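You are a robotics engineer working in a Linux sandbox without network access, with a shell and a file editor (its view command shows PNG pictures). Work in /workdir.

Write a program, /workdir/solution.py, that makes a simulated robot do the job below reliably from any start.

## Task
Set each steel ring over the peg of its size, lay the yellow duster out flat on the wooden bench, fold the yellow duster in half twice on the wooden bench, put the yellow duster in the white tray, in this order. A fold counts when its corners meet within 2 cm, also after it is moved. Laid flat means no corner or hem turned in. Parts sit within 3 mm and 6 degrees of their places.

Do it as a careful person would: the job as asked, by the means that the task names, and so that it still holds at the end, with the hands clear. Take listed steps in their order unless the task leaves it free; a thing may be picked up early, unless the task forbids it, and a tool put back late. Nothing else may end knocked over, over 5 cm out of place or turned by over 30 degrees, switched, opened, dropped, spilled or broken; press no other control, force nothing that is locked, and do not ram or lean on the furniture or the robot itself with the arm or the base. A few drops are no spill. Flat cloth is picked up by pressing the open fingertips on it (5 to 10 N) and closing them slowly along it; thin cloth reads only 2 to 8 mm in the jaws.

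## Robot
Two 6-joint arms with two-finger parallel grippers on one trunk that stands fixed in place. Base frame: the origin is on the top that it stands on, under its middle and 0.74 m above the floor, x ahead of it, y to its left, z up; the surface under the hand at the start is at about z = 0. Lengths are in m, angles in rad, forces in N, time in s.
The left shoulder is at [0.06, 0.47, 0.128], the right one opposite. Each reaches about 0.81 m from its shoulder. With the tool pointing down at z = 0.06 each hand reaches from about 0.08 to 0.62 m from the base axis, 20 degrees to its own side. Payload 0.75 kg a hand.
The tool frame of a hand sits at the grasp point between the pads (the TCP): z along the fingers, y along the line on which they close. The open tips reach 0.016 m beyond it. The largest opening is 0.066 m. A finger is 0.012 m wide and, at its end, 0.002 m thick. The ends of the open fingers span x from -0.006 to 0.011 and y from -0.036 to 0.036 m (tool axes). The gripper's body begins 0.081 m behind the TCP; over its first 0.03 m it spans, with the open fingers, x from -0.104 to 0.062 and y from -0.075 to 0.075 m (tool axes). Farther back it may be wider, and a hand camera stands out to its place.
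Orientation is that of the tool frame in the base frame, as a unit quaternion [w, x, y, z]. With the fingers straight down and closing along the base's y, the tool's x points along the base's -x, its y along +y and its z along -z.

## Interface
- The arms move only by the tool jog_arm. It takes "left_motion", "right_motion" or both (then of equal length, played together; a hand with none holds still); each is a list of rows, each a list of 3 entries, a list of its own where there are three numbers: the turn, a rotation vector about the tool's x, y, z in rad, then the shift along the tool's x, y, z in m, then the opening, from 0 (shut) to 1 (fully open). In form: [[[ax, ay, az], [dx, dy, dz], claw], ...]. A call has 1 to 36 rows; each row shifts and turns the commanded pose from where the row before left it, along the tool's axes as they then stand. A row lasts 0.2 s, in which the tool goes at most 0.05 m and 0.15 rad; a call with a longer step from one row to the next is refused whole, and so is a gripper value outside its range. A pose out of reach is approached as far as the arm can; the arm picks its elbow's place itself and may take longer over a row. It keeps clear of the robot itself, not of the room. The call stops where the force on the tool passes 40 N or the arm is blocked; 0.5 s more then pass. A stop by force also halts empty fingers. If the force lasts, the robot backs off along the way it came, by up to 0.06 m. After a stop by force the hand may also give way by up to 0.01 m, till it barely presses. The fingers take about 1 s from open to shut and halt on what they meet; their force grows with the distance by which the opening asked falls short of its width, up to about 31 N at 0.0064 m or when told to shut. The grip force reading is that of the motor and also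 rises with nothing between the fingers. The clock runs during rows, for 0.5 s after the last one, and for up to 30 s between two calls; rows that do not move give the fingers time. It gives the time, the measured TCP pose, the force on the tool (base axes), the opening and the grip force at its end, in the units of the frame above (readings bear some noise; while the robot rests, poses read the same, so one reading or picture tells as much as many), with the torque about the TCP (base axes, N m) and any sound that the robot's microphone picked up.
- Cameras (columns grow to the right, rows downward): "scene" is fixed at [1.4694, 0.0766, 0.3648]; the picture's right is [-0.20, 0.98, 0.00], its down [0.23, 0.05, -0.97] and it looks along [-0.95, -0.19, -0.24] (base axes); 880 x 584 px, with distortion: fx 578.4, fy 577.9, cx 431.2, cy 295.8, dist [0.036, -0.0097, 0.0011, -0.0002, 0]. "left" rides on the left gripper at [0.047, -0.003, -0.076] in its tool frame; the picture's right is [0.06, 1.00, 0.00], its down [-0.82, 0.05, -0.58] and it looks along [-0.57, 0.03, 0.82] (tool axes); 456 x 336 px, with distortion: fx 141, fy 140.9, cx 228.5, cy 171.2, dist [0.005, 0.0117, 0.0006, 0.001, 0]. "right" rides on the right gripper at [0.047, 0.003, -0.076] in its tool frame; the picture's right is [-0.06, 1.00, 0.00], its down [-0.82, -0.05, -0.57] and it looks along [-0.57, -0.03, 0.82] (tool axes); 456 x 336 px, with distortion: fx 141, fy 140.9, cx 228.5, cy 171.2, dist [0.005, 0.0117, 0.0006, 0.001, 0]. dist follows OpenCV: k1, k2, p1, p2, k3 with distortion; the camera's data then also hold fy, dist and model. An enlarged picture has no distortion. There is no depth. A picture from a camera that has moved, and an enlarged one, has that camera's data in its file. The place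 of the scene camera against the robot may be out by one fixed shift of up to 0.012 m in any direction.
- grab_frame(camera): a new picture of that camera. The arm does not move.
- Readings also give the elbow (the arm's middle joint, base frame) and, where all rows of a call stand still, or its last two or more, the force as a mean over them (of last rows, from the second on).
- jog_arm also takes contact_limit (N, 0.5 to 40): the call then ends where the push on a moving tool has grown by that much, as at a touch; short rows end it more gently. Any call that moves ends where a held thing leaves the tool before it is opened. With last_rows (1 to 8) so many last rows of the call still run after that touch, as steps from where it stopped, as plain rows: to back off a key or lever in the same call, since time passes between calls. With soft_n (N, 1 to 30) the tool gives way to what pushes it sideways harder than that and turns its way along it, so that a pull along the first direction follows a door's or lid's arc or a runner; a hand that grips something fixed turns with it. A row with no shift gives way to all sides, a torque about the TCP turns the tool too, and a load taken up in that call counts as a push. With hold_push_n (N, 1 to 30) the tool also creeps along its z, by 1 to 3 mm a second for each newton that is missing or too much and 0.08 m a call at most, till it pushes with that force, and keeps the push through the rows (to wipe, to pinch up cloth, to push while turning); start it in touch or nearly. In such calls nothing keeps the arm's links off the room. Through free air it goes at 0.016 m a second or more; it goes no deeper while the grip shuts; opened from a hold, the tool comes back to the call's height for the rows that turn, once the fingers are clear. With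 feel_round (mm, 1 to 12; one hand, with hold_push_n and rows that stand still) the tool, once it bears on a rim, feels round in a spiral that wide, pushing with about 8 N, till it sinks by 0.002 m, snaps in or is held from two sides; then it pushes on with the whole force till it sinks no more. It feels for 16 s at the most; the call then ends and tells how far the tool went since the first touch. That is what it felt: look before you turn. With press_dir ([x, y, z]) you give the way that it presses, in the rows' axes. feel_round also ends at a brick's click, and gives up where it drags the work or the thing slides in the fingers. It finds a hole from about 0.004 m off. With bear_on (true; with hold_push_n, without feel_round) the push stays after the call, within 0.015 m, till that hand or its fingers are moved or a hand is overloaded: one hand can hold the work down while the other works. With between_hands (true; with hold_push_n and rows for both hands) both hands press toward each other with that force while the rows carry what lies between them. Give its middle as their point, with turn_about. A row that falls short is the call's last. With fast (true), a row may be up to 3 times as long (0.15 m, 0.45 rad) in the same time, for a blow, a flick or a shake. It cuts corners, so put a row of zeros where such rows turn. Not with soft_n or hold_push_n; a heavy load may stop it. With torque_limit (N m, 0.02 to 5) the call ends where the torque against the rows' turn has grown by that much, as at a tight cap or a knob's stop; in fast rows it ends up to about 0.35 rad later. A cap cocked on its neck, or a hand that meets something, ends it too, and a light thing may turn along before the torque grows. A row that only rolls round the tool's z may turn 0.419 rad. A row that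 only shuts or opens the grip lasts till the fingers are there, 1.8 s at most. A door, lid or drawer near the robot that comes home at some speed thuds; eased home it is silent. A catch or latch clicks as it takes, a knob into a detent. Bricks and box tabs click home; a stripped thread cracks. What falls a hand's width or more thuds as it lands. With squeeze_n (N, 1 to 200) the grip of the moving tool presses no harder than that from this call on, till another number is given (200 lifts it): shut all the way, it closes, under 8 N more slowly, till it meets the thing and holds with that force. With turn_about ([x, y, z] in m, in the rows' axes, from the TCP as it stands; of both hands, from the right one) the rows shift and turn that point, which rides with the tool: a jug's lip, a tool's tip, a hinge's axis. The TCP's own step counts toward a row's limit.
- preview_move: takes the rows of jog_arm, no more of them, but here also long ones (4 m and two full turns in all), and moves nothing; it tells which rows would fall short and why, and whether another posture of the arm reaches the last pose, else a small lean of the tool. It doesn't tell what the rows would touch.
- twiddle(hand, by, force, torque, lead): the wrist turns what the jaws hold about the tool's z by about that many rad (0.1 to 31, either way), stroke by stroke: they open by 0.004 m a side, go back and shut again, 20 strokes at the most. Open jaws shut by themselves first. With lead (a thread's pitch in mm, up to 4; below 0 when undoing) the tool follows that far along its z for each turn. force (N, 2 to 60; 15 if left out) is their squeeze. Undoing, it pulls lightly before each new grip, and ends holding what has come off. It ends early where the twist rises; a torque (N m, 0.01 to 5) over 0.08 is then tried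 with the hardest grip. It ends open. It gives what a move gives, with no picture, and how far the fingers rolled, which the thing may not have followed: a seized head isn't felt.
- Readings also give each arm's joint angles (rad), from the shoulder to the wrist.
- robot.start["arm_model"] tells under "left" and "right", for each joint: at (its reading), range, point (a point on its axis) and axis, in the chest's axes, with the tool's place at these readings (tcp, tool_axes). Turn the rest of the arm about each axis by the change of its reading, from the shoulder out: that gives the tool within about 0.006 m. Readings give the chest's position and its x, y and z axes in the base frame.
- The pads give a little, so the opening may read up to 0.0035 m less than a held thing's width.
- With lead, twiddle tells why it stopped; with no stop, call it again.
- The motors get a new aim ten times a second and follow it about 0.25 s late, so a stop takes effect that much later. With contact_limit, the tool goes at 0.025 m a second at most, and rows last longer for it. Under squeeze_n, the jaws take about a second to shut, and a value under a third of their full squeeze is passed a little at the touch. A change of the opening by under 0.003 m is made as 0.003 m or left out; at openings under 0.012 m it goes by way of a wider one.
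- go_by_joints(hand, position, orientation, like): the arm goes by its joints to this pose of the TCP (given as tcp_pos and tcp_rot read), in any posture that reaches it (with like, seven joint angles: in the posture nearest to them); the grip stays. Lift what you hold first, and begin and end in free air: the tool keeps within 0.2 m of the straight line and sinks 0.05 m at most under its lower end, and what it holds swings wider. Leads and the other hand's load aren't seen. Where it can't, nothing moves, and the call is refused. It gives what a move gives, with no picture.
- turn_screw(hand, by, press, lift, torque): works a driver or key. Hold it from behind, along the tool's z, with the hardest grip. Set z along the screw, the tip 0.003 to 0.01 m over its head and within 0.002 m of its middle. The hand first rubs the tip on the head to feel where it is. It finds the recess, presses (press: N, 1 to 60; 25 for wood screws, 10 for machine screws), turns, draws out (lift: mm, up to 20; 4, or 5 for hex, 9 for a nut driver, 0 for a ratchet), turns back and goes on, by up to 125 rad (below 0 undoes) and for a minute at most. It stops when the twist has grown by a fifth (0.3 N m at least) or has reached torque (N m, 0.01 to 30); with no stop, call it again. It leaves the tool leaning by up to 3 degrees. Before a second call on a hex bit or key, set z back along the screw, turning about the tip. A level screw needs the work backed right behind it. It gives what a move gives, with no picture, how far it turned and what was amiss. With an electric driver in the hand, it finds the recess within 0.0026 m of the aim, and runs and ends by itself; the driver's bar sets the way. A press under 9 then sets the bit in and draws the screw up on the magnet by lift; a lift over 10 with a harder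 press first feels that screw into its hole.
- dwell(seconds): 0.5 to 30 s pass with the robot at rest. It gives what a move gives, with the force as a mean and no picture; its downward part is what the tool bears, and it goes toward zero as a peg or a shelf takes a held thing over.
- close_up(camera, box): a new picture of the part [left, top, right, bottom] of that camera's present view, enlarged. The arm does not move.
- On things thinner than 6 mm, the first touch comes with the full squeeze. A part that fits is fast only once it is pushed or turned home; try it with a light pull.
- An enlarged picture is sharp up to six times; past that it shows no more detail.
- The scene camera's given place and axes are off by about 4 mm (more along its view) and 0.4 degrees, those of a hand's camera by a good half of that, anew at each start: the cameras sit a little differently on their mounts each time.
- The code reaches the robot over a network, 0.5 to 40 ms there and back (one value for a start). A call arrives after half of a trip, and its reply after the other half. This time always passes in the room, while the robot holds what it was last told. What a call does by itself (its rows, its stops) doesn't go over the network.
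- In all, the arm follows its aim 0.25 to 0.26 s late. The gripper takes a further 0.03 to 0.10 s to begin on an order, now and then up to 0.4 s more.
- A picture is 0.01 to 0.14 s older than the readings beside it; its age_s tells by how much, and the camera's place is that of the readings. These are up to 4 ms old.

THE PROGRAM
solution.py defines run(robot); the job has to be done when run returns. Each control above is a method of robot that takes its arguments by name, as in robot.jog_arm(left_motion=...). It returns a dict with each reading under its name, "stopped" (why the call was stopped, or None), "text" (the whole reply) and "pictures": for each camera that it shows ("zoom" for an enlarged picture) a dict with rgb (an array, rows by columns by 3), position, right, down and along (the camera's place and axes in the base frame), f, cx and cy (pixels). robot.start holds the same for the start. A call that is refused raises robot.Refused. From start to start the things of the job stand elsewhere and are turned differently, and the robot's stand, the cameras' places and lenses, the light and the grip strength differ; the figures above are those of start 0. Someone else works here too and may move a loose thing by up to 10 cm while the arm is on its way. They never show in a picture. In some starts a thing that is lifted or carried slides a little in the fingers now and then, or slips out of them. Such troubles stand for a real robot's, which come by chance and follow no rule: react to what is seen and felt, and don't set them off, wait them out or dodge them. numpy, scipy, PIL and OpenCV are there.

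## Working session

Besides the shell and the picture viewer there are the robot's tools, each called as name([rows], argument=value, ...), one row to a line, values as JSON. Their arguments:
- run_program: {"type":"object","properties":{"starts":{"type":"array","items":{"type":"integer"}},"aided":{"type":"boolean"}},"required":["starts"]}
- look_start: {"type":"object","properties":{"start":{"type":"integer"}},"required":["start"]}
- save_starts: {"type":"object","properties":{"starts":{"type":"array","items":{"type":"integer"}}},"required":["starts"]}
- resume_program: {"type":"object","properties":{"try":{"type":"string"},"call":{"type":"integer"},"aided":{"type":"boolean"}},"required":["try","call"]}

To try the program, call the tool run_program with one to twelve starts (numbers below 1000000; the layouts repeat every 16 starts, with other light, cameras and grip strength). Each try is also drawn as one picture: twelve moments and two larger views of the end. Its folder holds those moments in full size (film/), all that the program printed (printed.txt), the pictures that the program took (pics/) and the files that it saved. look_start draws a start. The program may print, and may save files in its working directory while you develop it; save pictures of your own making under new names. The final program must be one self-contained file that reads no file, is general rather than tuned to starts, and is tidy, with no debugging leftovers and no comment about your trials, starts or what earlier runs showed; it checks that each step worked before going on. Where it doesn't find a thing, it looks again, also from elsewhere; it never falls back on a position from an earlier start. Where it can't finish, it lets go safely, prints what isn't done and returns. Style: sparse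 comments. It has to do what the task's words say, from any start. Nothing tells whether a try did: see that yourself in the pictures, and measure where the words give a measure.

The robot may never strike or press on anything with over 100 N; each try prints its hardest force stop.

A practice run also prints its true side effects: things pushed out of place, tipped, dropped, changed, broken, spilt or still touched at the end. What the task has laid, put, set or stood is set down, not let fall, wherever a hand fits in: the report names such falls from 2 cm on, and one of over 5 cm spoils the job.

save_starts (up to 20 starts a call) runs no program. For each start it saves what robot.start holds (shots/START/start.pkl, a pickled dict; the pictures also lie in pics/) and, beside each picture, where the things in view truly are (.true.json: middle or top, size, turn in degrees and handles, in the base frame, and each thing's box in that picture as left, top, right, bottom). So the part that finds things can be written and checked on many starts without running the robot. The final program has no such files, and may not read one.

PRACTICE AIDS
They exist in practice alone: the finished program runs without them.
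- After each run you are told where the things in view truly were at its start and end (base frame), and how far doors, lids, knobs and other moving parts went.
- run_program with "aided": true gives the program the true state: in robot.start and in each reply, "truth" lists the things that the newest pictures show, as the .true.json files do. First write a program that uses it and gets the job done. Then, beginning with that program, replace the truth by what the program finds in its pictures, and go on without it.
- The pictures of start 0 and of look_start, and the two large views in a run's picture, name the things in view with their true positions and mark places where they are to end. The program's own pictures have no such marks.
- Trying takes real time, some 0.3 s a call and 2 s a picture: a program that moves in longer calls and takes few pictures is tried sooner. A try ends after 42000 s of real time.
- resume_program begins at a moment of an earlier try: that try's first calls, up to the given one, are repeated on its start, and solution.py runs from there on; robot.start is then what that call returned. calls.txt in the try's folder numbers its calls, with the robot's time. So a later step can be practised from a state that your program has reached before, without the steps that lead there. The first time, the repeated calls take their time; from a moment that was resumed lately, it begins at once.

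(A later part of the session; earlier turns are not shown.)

```bash
cd /workdir; cat src/core.py; cat src/dev.py; cat exp/m1.py; cat build.sh
```

```text
from contextlib import contextmanager, suppress
from itertools import permutations

import cv2
import numpy as np
from scipy.ndimage import gaussian_filter1d, maximum_filter
from scipy.optimize import least_squares
from scipy.spatial.transform import Rotation

UP = np.array([0.0, 0.0, 1.0])
DOWN = np.diag([-1.0, 1.0, -1.0])
TIP = 0.016
JAW = 0.066
TILT, ROLL, BOTH = (1, 0), (0, 1), (1, 1)
UPPER_ARM, FOREARM, WRIST = 0.306, 0.3, 0.2
# Expected errors of an arm: six joint offsets, its base's shift, its camera's turn and shift.
ARM_ERRORS = np.r_[[0.011] * 3, [0.035] * 3, [0.004] * 3, [0.005] * 3, [0.002] * 3]
# How far each joint rests from its command: by its load, and to either side by its friction.
SAG = np.array([0.0, 0.018, 0.003, 0.0, 0.004, 0.002])
PLAY = np.array([0.007, 0.022, 0.025, 0.02, 0.014, 0.013])


class Trouble(Exception):
    """A step could not be done."""


def turn(vector):
    return Rotation.from_rotvec(vector).as_matrix()


def turn_of(matrix):
    return Rotation.from_matrix(matrix).as_rotvec()


def norm(v):
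    return np.linalg.norm(v, axis=-1)


def unit(v):
    return v / np.maximum(norm(v), 1e-9)[..., None]


def limited(v, length):
    return v * length / max(length, norm(v))


def wrap(angle):
    return (angle + np.pi) % (2 * np.pi) - np.pi


def heading(v):
    return np.arctan2(v[1], v[0])


def level(angle):
    return np.array([np.cos(angle), np.sin(angle), 0.0])


def at(point, z):
    return np.array([point[0], point[1], z])


def moved(pose, shift):
    return np.r_[pose[:3] + shift, pose[3:]]


def axes_of(pose):
    """Tool axes of a pose [x, y, z, yaw, tilt, roll]; tilt points the fingers ahead."""
    return Rotation.from_euler("ZYX", [pose[3], -pose[4], pose[5]]).as_matrix() @ DOWN


def eye(distance, angle=0.09):
    """A point in the hand camera's clear view, in tool axes."""
    return np.array([0.047 - distance * np.sin(angle), 0.0, distance * np.cos(angle) - 0.076])


class Hand:
    """One arm. Poses are true ones; `errors` ties them to what the motors read."""

    def __init__(self, side, start):
        self.side = side
        self.sign = 1 if side == "left" else -1
        self.shoulder = np.array(start["chest position"]) + start["arm_model"][side]["point"][1]
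        self.errors = np.zeros(len(ARM_ERRORS))
        self.read(start)
        self.sent = self.reading
        self.home = [*self.angles[:6], 0.0]
        self.adrift = False
        self.grip = 1.0
        self.lens = start["pictures"][side]
        pos, rot = self.reading
        axes = np.c_[self.lens["right"], self.lens["down"], self.lens["along"]]
        self.mount = (self.lens["position"] - pos) @ rot, Rotation.from_matrix(rot.T @ axes).as_matrix()

    def read(self, reply):
        w, x, y, z = reply[self.side + "_tcp_rot"]
        self.reading = np.array(reply[self.side + "_tcp_pos"]), Rotation.from_quat([x, y, z, w]).as_matrix()
        self.force = np.array(reply[self.side + "_force"])
        self.width = reply[self.side + "_width"]
        self.angles = reply[self.side + "_joint angles"]

    def joints(self, pos, rot):
        """Points and axes of the six joints."""
        wrist = pos - WRIST * rot[:, 2]
        span = wrist - self.shoulder
        side = level(heading(span) + np.pi / 2)
        lift = np.arccos(min(1.0, (UPPER_ARM ** 2 + span @ span - FOREARM ** 2) / (2 * UPPER_ARM * norm(span))))
        elbow = self.shoulder + UPPER_ARM * turn(-lift * side) @ unit(span)
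        fore = unit(wrist - elbow)
        return (np.array([self.shoulder, self.shoulder, elbow, wrist, wrist, wrist]),
                np.array([UP, side, side, fore, unit(np.cross(fore, rot[:, 2])), rot[:, 2]]))

    def true(self, pos, rot):
        points, axes = self.joints(pos, rot)
        shifted = pos
        for point, axis, offset in zip(points[::-1], axes[::-1], self.errors[5::-1]):
            swing = turn(axis * offset)
            shifted, rot = point + swing @ (shifted - point), swing @ rot
        return shifted + self.errors[6:9], rot

    def as_read(self, pose):
        wanted = axes_of(pose)
        pos, rot = pose[:3], wanted
        for _ in range(3):
            true_pos, true_rot = self.true(pos, rot)
            pos, rot = pos + pose[:3] - true_pos, wanted @ true_rot.T @ rot
        return pos, rot

    def pose_of(self, reading):
        pos, rot = self.true(*reading)
        yaw, pitch, roll = Rotation.from_matrix(rot @ DOWN).as_euler("ZYX")
        return np.r_[pos, self.bearing(pos) + wrap(yaw - self.bearing(pos)), -pitch, roll]

    @property
    def now(self):
        return self.pose_of(self.reading)

    @property
    def aim(self):
        return self.pose_of(self.sent)

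    @property
    def tips(self):
        pos, rot = self.true(*self.reading)
        return pos + TIP * rot[:, 2]

    @property
    def rest(self):
        return self.pose(np.array([0.3, 0.33 * self.sign, 0.23]))

    def camera(self, reading):
        pos, rot = self.true(*reading)
        return pos + rot @ (self.mount[0] + self.errors[12:]), rot @ turn(self.errors[9:12]) @ self.mount[1]

    def bearing(self, point):
        return heading(np.asarray(point)[:2] - self.shoulder[:2])

    def reaches(self, pose, spare=0.012):
        pos, rot = self.as_read(pose)
        points, axes = self.joints(pos, rot)
        return (norm(points[3] - self.shoulder) < UPPER_ARM + FOREARM - spare
                and points[2, 2] - self.shoulder[2] > 0.048 + spare
                and axes[3] @ axes[5] > np.cos(2.19 - 6 * spare))

    def pose(self, point, yaw=None, tilt=0.0, spot=(0.0, 0.0, 0.0), spare=0.012, roll=0.0, give=TILT):
        """A pose with the tool's spot at the point, which gives in tilt or roll as far as the reach needs."""
        bearing = self.bearing(point)
        yaw = bearing if yaw is None else bearing + wrap(yaw - bearing)
        way = unit(level(bearing - yaw)[:2] * give)
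        for extra in np.arange(0, 1.3, 0.04):
            pose = np.r_[point, yaw, np.array([tilt, roll]) + extra * way]
            pose[:3] -= axes_of(pose) @ spot
            if self.reaches(pose, spare):
                return pose
        raise Trouble(f"the {self.side} hand does not reach {np.round(point, 2)}")

    def rates(self, pose):
        """Change of the pose with each joint."""
        points, axes = self.joints(*self.as_read(pose))
        angles = np.c_[UP, -level(pose[3] + np.pi / 2), -axes_of(pose)[:, 0]]
        return np.r_[np.cross(axes, pose[:3] - points).T, np.linalg.solve(angles, axes.T)]

    def row(self, pose, grip):
        """The row from the commanded pose to this one, drawn in where it lies beyond the arm's length."""
        last_pos, last_rot = self.sent
        pos, rot = self.as_read(pose)
        span = pos - WRIST * rot[:, 2] - self.shoulder
        furthest = np.sqrt(max(0.01, (UPPER_ARM + FOREARM - 0.0015) ** 2 - span[2] ** 2))
        pos = pos - max(0.0, norm(span[:2]) - furthest) * level(heading(span))
        swing, step = limited(turn_of(last_rot.T @ rot), 0.149), limited((pos - last_pos) @ last_rot, 0.0495)
        self.sent, self.grip = (last_pos + last_rot @ step, last_rot @ turn(swing)), float(grip)
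        return [swing.tolist(), step.tolist(), self.grip]


class Body:
    """Moves the hands, keeps track of their commanded poses and takes their pictures."""

    def __init__(self, robot):
        self.robot = robot
        self.left = Hand("left", robot.start)
        self.right = Hand("right", robot.start)
        self.hands = (self.left, self.right)

    def other(self, hand):
        return self.right if hand is self.left else self.left

    def note(self, reply):
        for hand in self.hands:
            hand.read(reply)
        return reply

    def play(self, tracks, **options):
        """Runs {hand: [(pose, grip), ...]}, a row an entry. False if it did not run as asked."""
        for first in range(0, len(next(iter(tracks.values()))), 36):
            rows = {hand.side + "_motion": [hand.row(*step) for step in track[first:first + 36]]
                    for hand, track in tracks.items()}
            try:
                reply = self.note(self.robot.jog_arm(**rows, **options))
            except self.robot.Refused as refusal:
                for hand in tracks:
                    hand.sent, hand.adrift = hand.reading, True
                raise Trouble(f"a move was refused: {refusal}") from None
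            dev_note(self, reply, rows, options)  # dev
            if reply["stopped"] or "out of reach" in reply["text"]:
                lost = [hand for hand in tracks if reply["stopped"] or norm((hand.now - hand.aim)[:3]) > 0.03]
                for hand in tracks:
                    hand.adrift = True
                    hand.sent = hand.reading if hand in lost else hand.sent
                if lost:
                    return False
        return True

    def anchor(self, hand, pose, like):
        """Goes by the joints, which also makes the arm's commanded pose known again after a stop."""
        pos, rot = hand.as_read(pose)
        orientation = np.roll(Rotation.from_matrix(rot).as_quat(), 1).tolist()
        with suppress(self.robot.Refused):
            reply = self.note(self.robot.go_by_joints(hand=hand.side, position=pos.tolist(), orientation=orientation, like=like))
            hand.sent, hand.adrift = (pos, rot), False
            dev_note(self, reply)  # dev

    def move(self, goals, speed=0.22, grip=None, hold=0, **options):
        """Moves {hand: pose or list of poses} together on straight legs."""
        paths = {hand: np.vstack([hand.aim, poses]) for hand, poses in goals.items()}
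        tracks = {hand: [] for hand in goals}
        for leg in range(1, len(next(iter(paths.values())))):
            steps = [path[leg] - path[leg - 1] for path in paths.values()]
            rows = int(max(max(norm(step[:3]) / (0.2 * speed), norm(step[3:]) / 0.125) for step in steps)) + 1
            for hand, path in paths.items():
                opening = hand.grip if grip is None else min(1.0, grip / JAW)
                tracks[hand] += [(pose, opening) for pose in np.linspace(path[leg - 1], path[leg], rows + 1)[1:]]
        return self.play({hand: track + track[-1:] * hold for hand, track in tracks.items()}, **options)

    def shift(self, hand, shift, **options):
        return self.move({hand: moved(hand.aim, shift)}, **options)

    def rise(self, hand, z):
        """Goes straight up until the readings show the height."""
        for _ in range(3):
            if hand.now[2] < z:
                self.shift(hand, (z + 0.015 - hand.now[2]) * UP, speed=0.1)

    def travel(self, goals, height=0.09, **options):
        """Goes to {hand: pose} at no less than the height, and makes up for a stop on the way."""
        def raised(pose):
            return moved(pose, max(0.0, height - pose[2]) * UP)

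        for _ in range(3):
            for hand in goals:
                if abs(hand.angles[4]) > 2.3 or hand.angles[5] < 0:
                    log('UNWIND', hand.side, hand.angles)  # dev
                    self.anchor(hand, hand.pose(at(hand.shoulder + 0.4 * level(hand.bearing(hand.now)), 0.24)), hand.home)
            legs = {hand: [raised(hand.aim), raised(goal), goal] for hand, goal in goals.items()}
            self.move(legs, **options)
            if all(norm((hand.now - goal)[:3]) < 0.03 for hand, goal in goals.items()):
                for hand, goal in goals.items():
                    if hand.adrift and goal[2] > 0.085:
                        self.anchor(hand, goal, hand.angles)
                return
            for hand in goals:
                hand.sent, hand.adrift = hand.reading, True
        raise Trouble("an arm is held up")

    def alone(self, hand, goal, height, **options):
        """Travels with one hand while the other gets out of the way."""
        other = self.other(hand)
        if other.sign * other.aim[1] > 0.3:
            self.travel({hand: goal}, height, **options)
        elif hand.width < hand.grip * JAW + 0.005:
            self.travel({other: other.rest, hand: goal}, height, **options)
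        else:
            self.travel({other: other.rest})
            self.travel({hand: goal}, height, **options)

    def ease(self, goals, tolerance, **options):
        """Comes down on {hand: pose} with each joint's friction taken up the way that a further descent needs."""
        leads, backs = {}, {}
        for hand, goal in goals.items():
            rates = hand.rates(goal)
            sinking = np.linalg.solve(rates, [0, 0, -1, 0, 0, 0])
            ways = np.where(sinking < -0.1, -1.0, 1.0)
            leads[hand] = rates @ (ways * PLAY - SAG)
            backs[hand] = -rates @ (2.4 * ways * PLAY + 0.006 * sinking)
        for _ in range(3):
            self.move({hand: [goal + leads[hand] + share * backs[hand] for share in (1.2, 0.25)]
                       for hand, goal in goals.items()}, speed=0.14, **options)
            self.move({hand: goal + hand.aim - hand.now for hand, goal in goals.items()}, speed=0.05)
            leads = {hand: hand.aim - hand.now for hand in goals}
            for hand, goal in goals.items(): log('   ease', (hand.now - goal) * 1000)  # dev
            if all(norm((hand.now - goal)[:3] * [1, 1, 0.3]) < tolerance for hand, goal in goals.items()):
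                return True
        return False

    def picture(self, hand, point, zoom):
        """An enlarged picture from the hand's camera, centred on the point as far as it can be."""
        pos, rot = hand.camera(hand.reading)
        local = (point - pos) @ rot
        size = np.array(hand.lens["rgb"].shape[1::-1])
        middle = hand.lens["f"] * local[:2] / max(local[2], 0.01) + [hand.lens["cx"], hand.lens["cy"]]
        corner = np.clip(middle - size / zoom / 2, 0, size - size / zoom)
        box = np.r_[corner, corner + size / zoom].astype(int).tolist()
        reply = self.robot.close_up(camera=hand.side, box=box)
        dev_pic(reply, hand.side, box, self)  # dev
        return View(reply["pictures"]["zoom"], hand)
import os, time, pickle, traceback
_LOG = open('log.txt', 'w', buffering=1)
_T0 = time.time()
DEV = {'truth': None, 'pics': 0, 't': 0, 'tag': '', 'n': 0}
START = int(os.getcwd().split('start')[-1].split('_')[0])
NAMES = {'eight': 8, 'twelve': 12, 'sixteen': 16, 'twenty': 20, 'twenty-four': 24, 'thirty': 30}
def log(*a):
    with np.printoptions(precision=4, suppress=True, linewidth=220):
        print(*a, file=_LOG)
def dev_note(body, r, rows=None, options=None):
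    dev_merge(r); dt = r['time'] - DEV['t']; DEV['t'] = r['time']; DEV['n'] += 1
    DEV['read'] = {k: v for k, v in r.items() if k not in ('pictures', 'truth', 'text')}
    if time.time() - _T0 > DEV.get('limit', 1e9): raise SystemExit
    extra = [l[:200] for l in r['text'].split('\n') if not l.startswith(('left_', 'right_', 'chest', 'time', 'left joints allow', 'right joints allow', 'stops so far', 'truth'))]
    s = f"  [{time.time()-_T0:.0f}s t={r['time']:.1f} #{DEV['n']}]"
    for h in body.hands:
        if rows is None or h.side + '_motion' in rows:
            a = h.aim; e = (h.now - a) * 1000
            s += f" {h.side[0].upper()} {np.round(a,3).tolist()} e {np.round(e[:3],1).tolist()}{np.round(e[3:]).astype(int).tolist()} F {h.force.tolist()} w {h.width*1000:.1f}"
    log(s, *extra)
    with open('moves.pkl', 'ab') as f:
        pickle.dump(dict(r={k: v for k, v in r.items() if k not in ('pictures', 'truth')}, sent={h.side: h.sent for h in body.hands}, rows=rows, options=options), f)
def dev_truth(name):
    T = [t for t in (DEV['truth'] or []) if name in t['name']]
    return T[0] if T else None
def dev_ring(bore):
    T = [t for t in (DEV['truth'] or []) if 'setting ring' in t['name'] and NAMES[t['name'].split()[0]] == bore]
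    return T[0] if T else None
def dev_peg(bore):
    T = dev_truth('ring stand')
    return None if T is None else at(T['centre'], PEG_TOP) + [PEG_PLACE[bore] - 0.12, 0, 0]
def dev_cloth(tag=''):
    T = dev_truth('yellow duster')
    if T is None: return None
    c = np.array(T['own_corners'])
    log('DUSTER', tag, 'open', T['lies_open'], 'top', T['top_z'], 'own', T['own_corners'], 'sides', np.linalg.norm(c-np.roll(c,-1,0),axis=1).round(3), 'diag', np.linalg.norm(c[:2]-c[2:],axis=1).round(3))
    return T
def dev_pic(reply, name, box, body):
    p = list(reply['pictures'].values())[0]
    dev_merge(reply); DEV['n'] += 1
    e = dict(cam=name, box=box, tag=DEV['tag'], pic=dict(p, rgb=None), truth=reply.get('truth'), t=DEV['t'], n=DEV['pics'],
             read=DEV.get('read'), png=cv2.imencode('.png', p['rgb'])[1].tobytes())
    if name != 'scene': e['errors'] = getattr(body, name).errors.copy()
    with open('log.pkl', 'ab') as f: pickle.dump(e, f)
    log('  pic', DEV['pics'], name, DEV['tag']); DEV['pics'] += 1
def dev_merge(r):
    DEV['truth'] = list({t['name']: t for t in (DEV['truth'] or []) + (r.get('truth') or [])}.values())
def dev_marks(R):
    log('MARKS stand', R.stand.place if R.stand else None, {b: (((m.place[:3] - dev_ring(b)['centre'] - [0, 0, .007]) * 1000).round().tolist() if dev_ring(b) else m.place[:3].round(3).tolist()) for b, m in R.loose.items()})
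    for h in R.body.hands: log('   errors', h.side, (h.errors * 1000).round(1))
def dev_grasp(hand, ring, pose):
    T = dev_ring(ring.bore)
    log('GRASP', hand.side, ring.bore, ring.middle, 'tilt', round(np.degrees(ring.tilt)), 'swing', round(np.degrees(pose[3] - hand.bearing(pose))), 'tool', round(np.degrees(pose[4])), *([] if not T else ['err', ((ring.middle - T['centre']) * 1000).round(1), T['tilt']]))
def dev_held(hand, held, ring, peg):
    T = dev_ring(ring.bore); P = dev_peg(ring.bore); seen = Held(hand, ring)
    log('HELD', ring.bore, 'score', round(ring.score, 2), 'was', (held.middle * 1000).round(1), round(np.degrees(held.tilt), 1), 'seen', (seen.middle * 1000).round(1), round(np.degrees(seen.tilt), 1), 'lean', np.degrees(ring.lean).round(1),
        *([] if not T or P is None else ['relerr', ((ring.middle - peg - T['centre'] + P) * 1000).round(1), 'ringz', round((ring.middle[2] - T['centre'][2]) * 1000, 1), 'tilt', T['tilt']]))
def dev_over(R, hand, held, peg):
    T = dev_ring(held.bore); P = dev_peg(held.bore)
    if T and P is not None: log('OVER', held.bore, ((T['centre'] - P) * 1000).round(1), T['tilt'])
def dev_placed(view, ring, peg):
    T = dev_ring(ring.bore); P = dev_peg(ring.bore)
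    log('PLACED', ring.bore, 'score', round(ring.score, 2), 'off', ((view.ground(view.project(ring.top), SEAT + THICK) - peg) * 1000).round(1)[:2], 'z', round(ring.top[2] * 1000, 1), 'tilt', round(np.degrees(ring.tilt), 1), *([] if not T or P is None else ['true', ((T['centre'] - P) * 1000).round(1), T['tilt']]))
def dev_scene(body, P, zoom, tag):
    ref = body.robot.start['pictures']['scene']; q = (np.array(P) - ref['position']) @ np.array([ref['right'], ref['down'], ref['along']]).T
    size = np.array(ref['rgb'].shape[1::-1]); c = np.clip(ref['f'] * q[:2] / q[2] + [ref['cx'], ref['cy']] - size / zoom / 2, 0, size - size / zoom)
    box = np.r_[c, c + size / zoom].astype(int).tolist(); DEV['tag'] = tag
    dev_pic(body.robot.close_up(camera='scene', box=box), 'scene', box, body)
DEV.update(step='', lays=0)
V = {}
def dev_cloth(tag=''):
    T = dev_truth('yellow duster')
    if T is None: return None
    c = np.array(T['own_corners'])
    log('DUSTER', tag, 'open', T['lies_open'], 'top', T['top_z'], 'own', (c * 1000).round().astype(int).tolist(), 'sides', (np.linalg.norm(c-np.roll(c,-1,0),axis=1) * 1000).round().astype(int), 'diag', (np.linalg.norm(c[:2]-c[2:],axis=1) * 1000).round().astype(int))
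    return T
def dev_sheet(D, sheet):
    c = sheet.four()
    log('SHEET', f"t={DEV['t']:.0f} folds", D.folds, 'sm', int(D.smoothed), 'area %.3f' % sheet.area, sheet.whole, 'box', (sides(sheet.frame())[:2] * 1000).round(), 'sides', (sides(c) * 1000).round(), 'flaws', [round(float(k.flaw), 1) for k in c], 'all', [(int(k.tip[0] * 1000), int(k.tip[1] * 1000), round(float(k.flaw), 1)) for k in sheet.corners])
    dev_cloth('sheet')
    if D.folds or sheet.area > 0.9:
        for k in ((0, 1, 2, 3), (1, 2), (0, 1))[D.folds]:
            DEV['tag'] = f'zoom{D.folds} {k}'; D.body.picture(D.body.left, c[k].tip + 0.015 * c[k].inward, 6.0)
        dev_scene(D.body, sheet.middle, 2.6 + D.folds, f'state{D.folds}')
def dev_tip(hand, guess, seen):
    log('TIP', DEV['tag'], hand.side, (guess.tip[:2] * 1000).round(), *([None] if seen is None else ['moved', ((seen.tip - guess.tip)[:2] * 1000).round(), 'in', round(np.degrees(heading(seen.inward))), 'flaw', round(seen.flaw, 1), seen.parts.round(1)]))
def dev_pinch(body, hand, opening, info):
    DEV['tag'] = 'up ' + DEV['step']; body.picture(hand, hand.tips - 0.03 * UP, 2.2)
    log('PINCH', DEV['step'], hand.side, round(opening * 1000), info, 'w', round(hand.width * 1000, 1), 'OK' if hand.width > 0.0008 else 'FAIL')
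    T = dev_truth('yellow duster')
    if T: log('   corners from tips', ((np.array(T['own_corners']) - hand.tips) * 1000).round().astype(int).tolist())
def dev_down(body, poses):
    for h, p in poses.items(): log('DOWN', DEV['step'], h.side, ((h.now - p)[:3] * 1000).round(1), h.force, 'w', round(h.width * 1000, 1))
    dev_scene(body, np.mean([h.tips for h in poses], 0) + [0.05, 0, 0], 3, 'down ' + DEV['step']); dev_cloth('down ' + DEV['step'])
def dev_hang(body):
    tag = DEV['tag']; dev_scene(body, np.mean([h.tips for h in body.hands if h.grip < 0.1], 0) - 0.13 * UP, 2.2, 'hang ' + DEV['step']); dev_cloth('hang ' + DEV['step']); DEV['tag'] = tag
def dev_ridge(body, tag, pics):
    L, R = body.hands
    if pics:
        for h in body.hands: DEV['tag'] = 'ridge ' + DEV['step']; body.picture(h, h.tips, 1.0)
        dev_scene(body, (L.tips + R.tips) / 2, 3.2, 'ridge ' + DEV['step'])
    T = dev_truth('yellow duster')
    if T is None: return
    u = unit(at(L.tips - R.tips, 0)); c = np.array(T['own_corners']) - (L.tips + R.tips) / 2
    log('RIDGE', DEV['step'], tag, 'along', (c @ u * 1000).round().astype(int).tolist(), 'across', (c @ np.cross(UP, u) * 1000).round().astype(int).tolist(), 'gap', round(norm(L.tips - R.tips) * 1000), 'M', DEV['read']['left_moment'], DEV['read']['right_moment'])


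ORDER = [85, 90, 93, 89, 80, 81, 82, 83, 84, 86, 87, 88]
def variant(i):
    V.update(area=0.955, side=0.274, flaw=4.6, curl=4.2, pin=0.068, skim=0.035, down0=('wipe', 'topple')[(i + i // 6) % 2],
             inset1=(0.02, 0.035)[i // 6 % 2], open1=(0.056, 0.044, 0.066)[i % 3], push=(9.5, 6.5)[i // 3 % 2], pace=0.004, laying=0.12,
             down1=('long', 'topple')[i // 2 % 2], inset2=0.02, facing=i % 2, open2=(0.066, 0.052)[i // 4 % 2], down2='plain',
             stow=((0.034, 0.01, 0.005), (0.04, 0.02, 0.004))[(i + i // 4) % 2], down3=('plain', 'topple', 'long')[i % 3])
    DEV['lays'] = 0; log('V', V)
def run(robot):
    body = Body(robot); DEV['truth'] = robot.start.get('truth'); DEV['limit'] = 100 * 60; i = ORDER.index(START) if START in ORDER else 0
    rings = Rings(body)
    try:
        DEV['simlimit'] = 420
        try: rings.run()
        except Exception: log(traceback.format_exc()); print(traceback.format_exc()[-150:])
        DEV['simlimit'] = 1e9
        log('SEATED', rings.seated, DEV['t'], 'OFF', None if dev_peg(30) is None or rings.stand is None else rings.stand.place[:3] - dev_peg(30))
        duster = Duster(body, rings.stand.place[1] + 0.385 if rings.stand else 0.085)
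        for cycle in range(5):
            variant(i + 7 * cycle); duster.done = False
            if cycle: duster.spread(duster.overview())
            duster.run(); log('DONE', duster.done, DEV['t'])
            if time.time() - _T0 > 82 * 60 or DEV.get('once'): break
    except SystemExit: pass
    except Exception: log(traceback.format_exc()); print(traceback.format_exc()[-150:])
#!/bin/sh
# build.sh MAIN
cd /workdir && cat src/core.py src/dev.py src/see.py src/sheet.py src/rings.py src/cloth.py $1 > solution.py
```

```bash
cd /workdir; sed -n 120,222p src/cloth.py; cat src/sheet.py
```

```text
                    sheet = Sheet(self.look(spot, distance), spot, 0.3, 0.002 + 0.002 * self.folds)
                    spot = self.spot = sheet.middle
                    if sheet.whole:
                        break
                return sheet
        raise Trouble("the duster is not to be seen")

    def follow(self, legs, **options):
        """Moves the hands that hold the duster along a list of {hand: pose}."""
        if not self.body.move({hand: [leg[hand] for leg in legs] for hand in legs[0]}, **options):
            raise Trouble("the duster slipped or an arm was held up")

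    def let_go(self):
        """Clears the empty hands away, lowers what the others hold and opens them."""
        body = self.body
        holding = [hand for hand in body.hands if hand.grip < 0.1]
        middle = np.mean([hand.tips for hand in holding or body.hands], 0)
        if holding and middle[2] > 0.075:
            with suppress(Trouble):
                for hand in set(body.hands) - set(holding):
                    body.travel({hand: hand.rest})
            shift = at(np.clip(middle[:2] - [0.7 * middle[2], 0], [0.2, self.lane - 0.1], [0.42, self.lane + 0.15]) - middle[:2], 0.0)
            with suppress(Trouble):
                self.follow([{hand: tips_at(hand, at(hand.tips + shift, 0.04), *hand.aim[3:5]) for hand in holding}])
            self.spot = at(middle + shift, 0.0) + 0.08 * AHEAD
        with suppress(Trouble):
            if holding:
                body.move({hand: hand.aim for hand in holding}, grip=0.03)
            for hand in body.hands:
                body.rise(hand, 0.08)
            self.part()
            if body.right.aim[1] > -0.3:
                body.travel({body.right: body.right.rest}, grip=JAW)

    def take(self, corners, forward, opening=0.033, aside=0.0):
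        """Looks closely at {hand: corner} and pinches each, or the place that far along its edge."""
        body, seen, places = self.body, dict(corners), {}
        for attempt in range(3):
            looks = {}
            for hand, corner in corners.items():
                place = corner.beside(forward[hand], aside)
                centre = (place.tip + corner.tip) / 2 + 0.015 * place.inward
                looks[hand] = centre, hand.pose(centre, across(hand, place, forward[hand]), spot=eye(0.19 + aside, 0.17 + aside), give=BOTH)
            body.travel({hand: pose for hand, (centre, pose) in looks.items()}, grip=JAW, hold=1)
            for hand, corner in corners.items():
                DEV['tag'] = f"take {DEV['step']}"  # dev
                sheet = Sheet(body.picture(hand, looks[hand][0], 2.0), corner.beside(forward[hand], aside).tip, 0.12)
                seen[hand] = sheet.near(corner.tip, 0.045)
                if seen[hand] is None:
                    raise Trouble("a corner of the duster is not where it was")
                dev_tip(hand, corner, seen[hand])  # dev
                places[hand] = sheet.beside(seen[hand], forward[hand], aside)
            self.pinch({hand: places[hand] for hand in corners}, forward, opening, opening - 0.004, 0.0013, 6.5 + 1.5 * attempt)
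            corners = {hand: seen[hand] for hand in corners if hand.width < HOLDS}
            if not corners:
                return seen
            opening += 0.004
        body.move({hand: hand.aim for hand in corners}, grip=0.03)
        raise Trouble("the duster cannot be pinched there")

    def press(self, poses, opening, layers, push):
        """Sets the open fingertips down at {hand: pose} until they push that hard."""
        body = self.body
        body.ease({hand: moved(pose, (0.008 + 0.003 * layers) * UP) for hand, pose in poses.items()}, 0.003, grip=opening)
        body.move({hand: moved(hand.aim, (pose[2] + 0.001 * layers + self.floor[hand] - hand.now[2]) * UP)
                   for hand, pose in poses.items()}, speed=0.04)
        for _ in range(6):
            light = [hand for hand in poses if hand.force[2] < push]
            if light:
                body.move({hand: moved(hand.aim, -(push + 2.0 - max(2.0, hand.force[2])) / 2700 * UP) for hand in light})
        DEV['info'] = {hand: f'off {((hand.now - pose)[:3] * 1000).round(1)} roll {(hand.now - pose)[5] * 1000:.0f}/{pose[5] * 1000:.0f} tilt {pose[4]:.2f} F {hand.force[2]}' for hand, pose in poses.items()}  # dev

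    def stroke(self, paths, openings):
        """Works the jaws slowly while the hands, from where they press, move as {hand: poses} do."""
        tracks = {hand: [(hand.aim + pose - path[0], opening / JAW) for pose, opening in zip(path, openings)]
                  for hand, path in paths.items()}
        if not self.body.play({hand: track[1:] + 2 * track[-1:] for hand, track in tracks.items()}):
            self.body.move({hand: hand.aim for hand in paths}, grip=openings[-1])

    def pinch(self, corners, forward, opening, depth, step, push):
        """Pushes the duster's edge up with the outer finger, which stands a step lower, shuts that far inside, and lifts."""
        openings = np.linspace(opening, 0.0, int(opening / 0.006) + 2)
        paths = {hand: [over(hand, corner, forward[hand], np.interp(width, (0, opening), (depth, opening / 2 - 0.004)), lean=step / max(width, 0.028))
                        for width in openings] for hand, corner in corners.items()}
        self.press({hand: path[0] for hand, path in paths.items()}, opening, 1 + 2 * self.folds, push)
        for hand, path in paths.items():
            self.depth[hand] = 0.65 * opening
            if not self.folds:
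                self.floor[hand] = np.clip(hand.now[2] - path[0][2] - 0.0003, self.floor[hand] - 0.006, self.floor[hand] + 0.002)
        self.stroke(paths, openings)
        lead = 0.0 if self.folds else 0.025
        self.body.move({hand: [moved(hand.aim, 0.016 * UP + lead / 6 * corner.inward), moved(hand.aim, 0.05 * UP + lead * corner.inward)]
                        for hand, corner in corners.items()}, speed=0.1)
        for hand in paths: dev_pinch(self.body, hand, opening, f'step {step * 1000:.1f} ' + DEV['info'][hand])  # dev

    def gather(self, hand, point, yaw, opening):
        """Pinches up what lies under the open fingers."""
        pose = tips_at(hand, point, yaw, give=TILT)
        self.body.alone(hand, moved(pose, 0.06 * UP), 0.1)
        self.press({hand: pose}, opening, 4, 8.0)
        self.stroke({hand: [pose] * 11}, np.linspace(opening, 0.0, 11))
        self.body.shift(hand, 0.06 * UP, speed=0.08)
        dev_pinch(self.body, hand, opening, DEV['info'][hand])  # dev


SIDE = 0.289
TRAY = 0.11
RIM = 0.022
BLUR = 1.3


def angle_between(a, b):
    """The turn about z that takes a to b, from 0 to a full turn."""
    return np.arctan2(np.cross(a, b)[..., 2], (a * b).sum(-1)) % (2 * np.pi)


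def swept(outline):
    return np.cross(outline, np.roll(outline, -1, 0))[:, 2].sum() / 2


def colours(view, centre, half):
    """Places round a point with their yellowness, warmth and light as against the bench's wood."""
    places, logs, valid = view.plan(centre, half)
    hue, red = yellowness(logs), logs[..., 0] - logs[..., 1]
    wood = valid & (red > 0.08) & (abs(hue) < 0.22)
    measures = np.stack([hue, logs[..., 0] - logs[..., 2], logs.mean(2)])
    usual = np.median(measures[:, wood], 1) if wood.sum() > 200 else np.array([0.0, 0.6, 4.8])
    shown = view.inside(view.project(places))
    yellow = shown & (hue - usual[0] > 0.18) & (red > -0.08) & (logs.max(2) > np.where(valid, 3.9, 4.5))
    plain = shown & (measures[1] - usual[1] > -0.15) & (measures[2] - usual[2] > -0.35)
    return (places, valid | yellow | plain, yellow, *(measures - usual[:, None, None]))


class Corner:
    """A place on the duster's outline: its tip, the two edges that leave it, and how unlike a bare corner it is."""

    def __init__(self, tip, edges, flaw=0.0):
        self.tip, self.edges, self.flaw = at(tip, 0.0), np.array(edges), flaw
        self.inward = unit(self.edges.sum(0))

    def beside(self, way, distance):
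        """The place that far along the edge which runs most nearly that way."""
        along = self.edges[(self.edges @ way).argmax()]
        inward = unit(self.inward - along * (self.inward @ along))
        return Corner(self.tip + along * distance, [inward, inward], self.flaw) if distance else self


class Sheet:
    """The duster as one picture shows it from above."""

    def __init__(self, view, centre, half, z=0.002):
        self.places, valid, yellow, hue, warmth, light = colours(view, at(centre, z), half)
        self.cloth = cv2.morphologyEx(yellow.astype(np.uint8), cv2.MORPH_OPEN, np.ones((3, 3)))
        contours = cv2.findContours(self.cloth, cv2.RETR_EXTERNAL, cv2.CHAIN_APPROX_NONE)[0]
        contour = max(contours, key=cv2.contourArea, default=None)
        if contour is None or cv2.contourArea(contour) * GRID ** 2 < 0.0008:
            raise Trouble("the duster is not to be seen")
        points = gaussian_filter1d(self.places[contour[::-1, 0, 1], contour[::-1, 0, 0]] * [1, 1, 0], 1, axis=0, mode="wrap")
        points = np.r_[points, points[:1]]
        run = np.r_[0, np.cumsum(norm(np.diff(points, axis=0)))]
        outline = np.stack([np.interp(np.arange(0, run[-1], 0.001), run, column) for column in points.T], 1)
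        outline = outline[::int(np.sign(swept(outline)))]
        inward = np.cross(UP, unit(np.roll(outline, -4, 0) - np.roll(outline, 4, 0)))
        self.outline = outline + inward * (BLUR * view.pixel(centre) - GRID / 2)
        self.area = swept(self.outline) / SIDE ** 2
        self.middle = (outline.min(0) + outline.max(0)) / 2
        self.hidden = cv2.dilate(np.pad(~valid[1:-1, 1:-1], 1, constant_values=True).astype(np.uint8), np.ones((7, 7)))
        self.whole = self.value(self.hidden, self.outline).mean() < 0.02
        self.foreign = valid & ((hue < -0.3) | (warmth < -0.33)) & ~yellow
        smooth = cv2.GaussianBlur(light, (0, 0), 1.0)
        self.rough = np.hypot(*np.gradient(smooth)) * cv2.erode(self.cloth, np.ones((7, 7)))
        fine, coarse = (angle_between(*(np.roll(self.outline, way * span, 0) - self.outline for way in (-1, 1))) for span in (20, 40))
        sharp = -1.5 * fine - coarse
        found = (sharp == maximum_filter(sharp, 51, mode="wrap")) & ((fine < 2.25) | (coarse < 2.35))
        self.corners = [self.corner(index) for index in np.flatnonzero(found & (self.value(self.hidden, self.outline) == 0))]

    def value(self, image, points):
        cells = np.clip(np.round((points - self.places[0, 0]) / GRID).astype(int), 0, len(image) - 1)
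        return image[cells[..., 0], cells[..., 1]]

    def corner(self, index):
        tip = self.outline[index]
        sides = [self.outline[(index + way * np.arange(6, 36)) % len(self.outline)] for way in (1, -1)]
        edges = np.array([unit(side[-10:].mean(0) - side[:10].mean(0)) for side in sides])
        crook = max(np.ptp(np.cross(side, edge)[:, 2]) for side, edge in zip(sides, edges))
        meeting = np.linalg.lstsq(np.cross(UP, edges)[:, :2], [np.cross(UP, edge) @ side.mean(0) for side, edge in zip(sides, edges)], rcond=0.1)[0]
        blunt = norm(meeting - tip[:2])
        corner = Corner(meeting if blunt < 0.005 else tip, edges)
        inside = tip + np.mgrid[0.004:0.03:0.002, 0.004:0.03:0.002].T @ edges
        outside = tip - 0.011 * corner.inward + np.r_[0.004 * ROUND, 0.009 * ROUND]
        corner.parts = np.array([abs(angle_between(*edges) - np.pi / 2) / 0.3, crook / 0.004, min(2.0, max(0.0, blunt - 0.003) / 0.004),
                                 min(3.0, np.percentile(self.value(self.rough, inside), 95) / 0.03),
                                 4 * min(1.0, 4 * self.value(self.foreign, outside).mean()), 6 * self.value(self.cloth, outside).mean()])
        corner.flaw = corner.parts.sum()
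        return corner

    def deepest(self):
        """The place farthest inside the outline."""
        return at(self.places.reshape(-1, 3)[cv2.distanceTransform(self.cloth, cv2.DIST_L2, 5).argmax()], 0.0)

    def near(self, point, reach):
        """The best corner within reach of the point, if there is one."""
        close = [corner for corner in self.corners if norm(corner.tip - point) < reach]
        return min(close, key=lambda corner: corner.flaw + 4 * norm(corner.tip - point) / reach, default=None)

    def beside(self, corner, way, distance):
        """The place on the outline that far from a corner, along the edge which runs most nearly that way."""
        place = corner.beside(way, distance)
        along = np.cross(UP, place.inward)
        depths, runs = (self.outline - place.tip) @ place.inward, (self.outline - place.tip) @ along
        near = (abs(runs) < distance - 0.012) & (abs(depths) < 0.02) & (self.value(self.hidden, self.outline) == 0)
        close = near & (abs(runs) < 0.008)
        if close.sum() < 8:
            return place
        inward = unit(place.inward - np.clip(np.polyfit(runs[near], depths[near], 1)[0], -0.15, 0.15) * along)
        return Corner(place.tip + depths[close].min() * place.inward, [inward, inward], corner.flaw)

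    def bulge(self, first, second, pick=max):
        """How far the outline lies outside the middle between two corners that follow one another."""
        along = unit(second.tip - first.tip)
        offsets = self.outline - halving(first, second, 0.0)
        return pick(offsets[abs(offsets @ along) < 0.006] @ np.cross(along, UP), default=0.0)

    def frame(self):
        """The corners of the rectangle round it: near right, far right, far left, near left."""
        box = np.c_[cv2.boxPoints(cv2.minAreaRect(self.outline[:, :2].astype(np.float32))), np.zeros(4)]
        box = box[np.argsort([heading(point - box.mean(0)) for point in box])]
        return [Corner(box[i], unit(box[[i - 3, i - 1]] - box[i]), 9.0) for i in range(4)]

    def four(self):
        """Its own corners in the frame's order, with the frame's edges."""
        found = [self.near(corner.tip, 0.035) or corner for corner in self.frame()]
        return [Corner(own.tip, corner.edges, own.flaw) for own, corner in zip(found, self.frame())]


def halving(first, second, depth):
    """The place that far inside on the line which halves the way between two corners."""
    return (first.tip + second.tip) / 2 + depth * np.cross(UP, unit(second.tip - first.tip))


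def sides(corners):
    """Lengths of the right, far, left and near side."""
    tips = np.array([corner.tip for corner in corners])
    return norm(np.roll(tips, -1, 0) - tips)


def find_tray(view, centre, half):
    """[x, y, z, yaw] of the white square with the tray's size that stands out best from the wood."""
    places, valid, yellow, hue, warmth, light = colours(view, at(centre, RIM), half)
    white = (valid & (warmth < -0.28) & (light > -0.15))[::3, ::3].astype(np.float32)
    wood = (valid & ~yellow & (warmth > -0.2))[::3, ::3].astype(np.float32)
    offsets = np.mgrid[-42:43, -42:43].transpose(1, 2, 0) * 3 * GRID
    trials = []
    for yaw in np.radians(np.arange(-45, 45, 5)):
        out = abs(offsets @ turn(yaw * UP)[:2, :2]).max(-1) - TRAY
        inner, outer = (out < 0) & (out > -0.03), (out > 0.003) & (out < 0.018)
        score = sum(cv2.filter2D(image, -1, (mask / mask.sum()).astype(np.float32), borderType=cv2.BORDER_CONSTANT)
                    for image, mask in ((white - wood, inner), (0.5 * wood - white, outer)))
        trials.append((score.max(), yaw, places[::3, ::3].reshape(-1, 3)[score.argmax()]))
    score, yaw, place = max(trials, key=lambda trial: trial[0])
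    log('   tray', round(float(score), 2), place, round(np.degrees(yaw)))  # dev
    return np.r_[at(place, 0.0), yaw] if score > 0.75 else None
```

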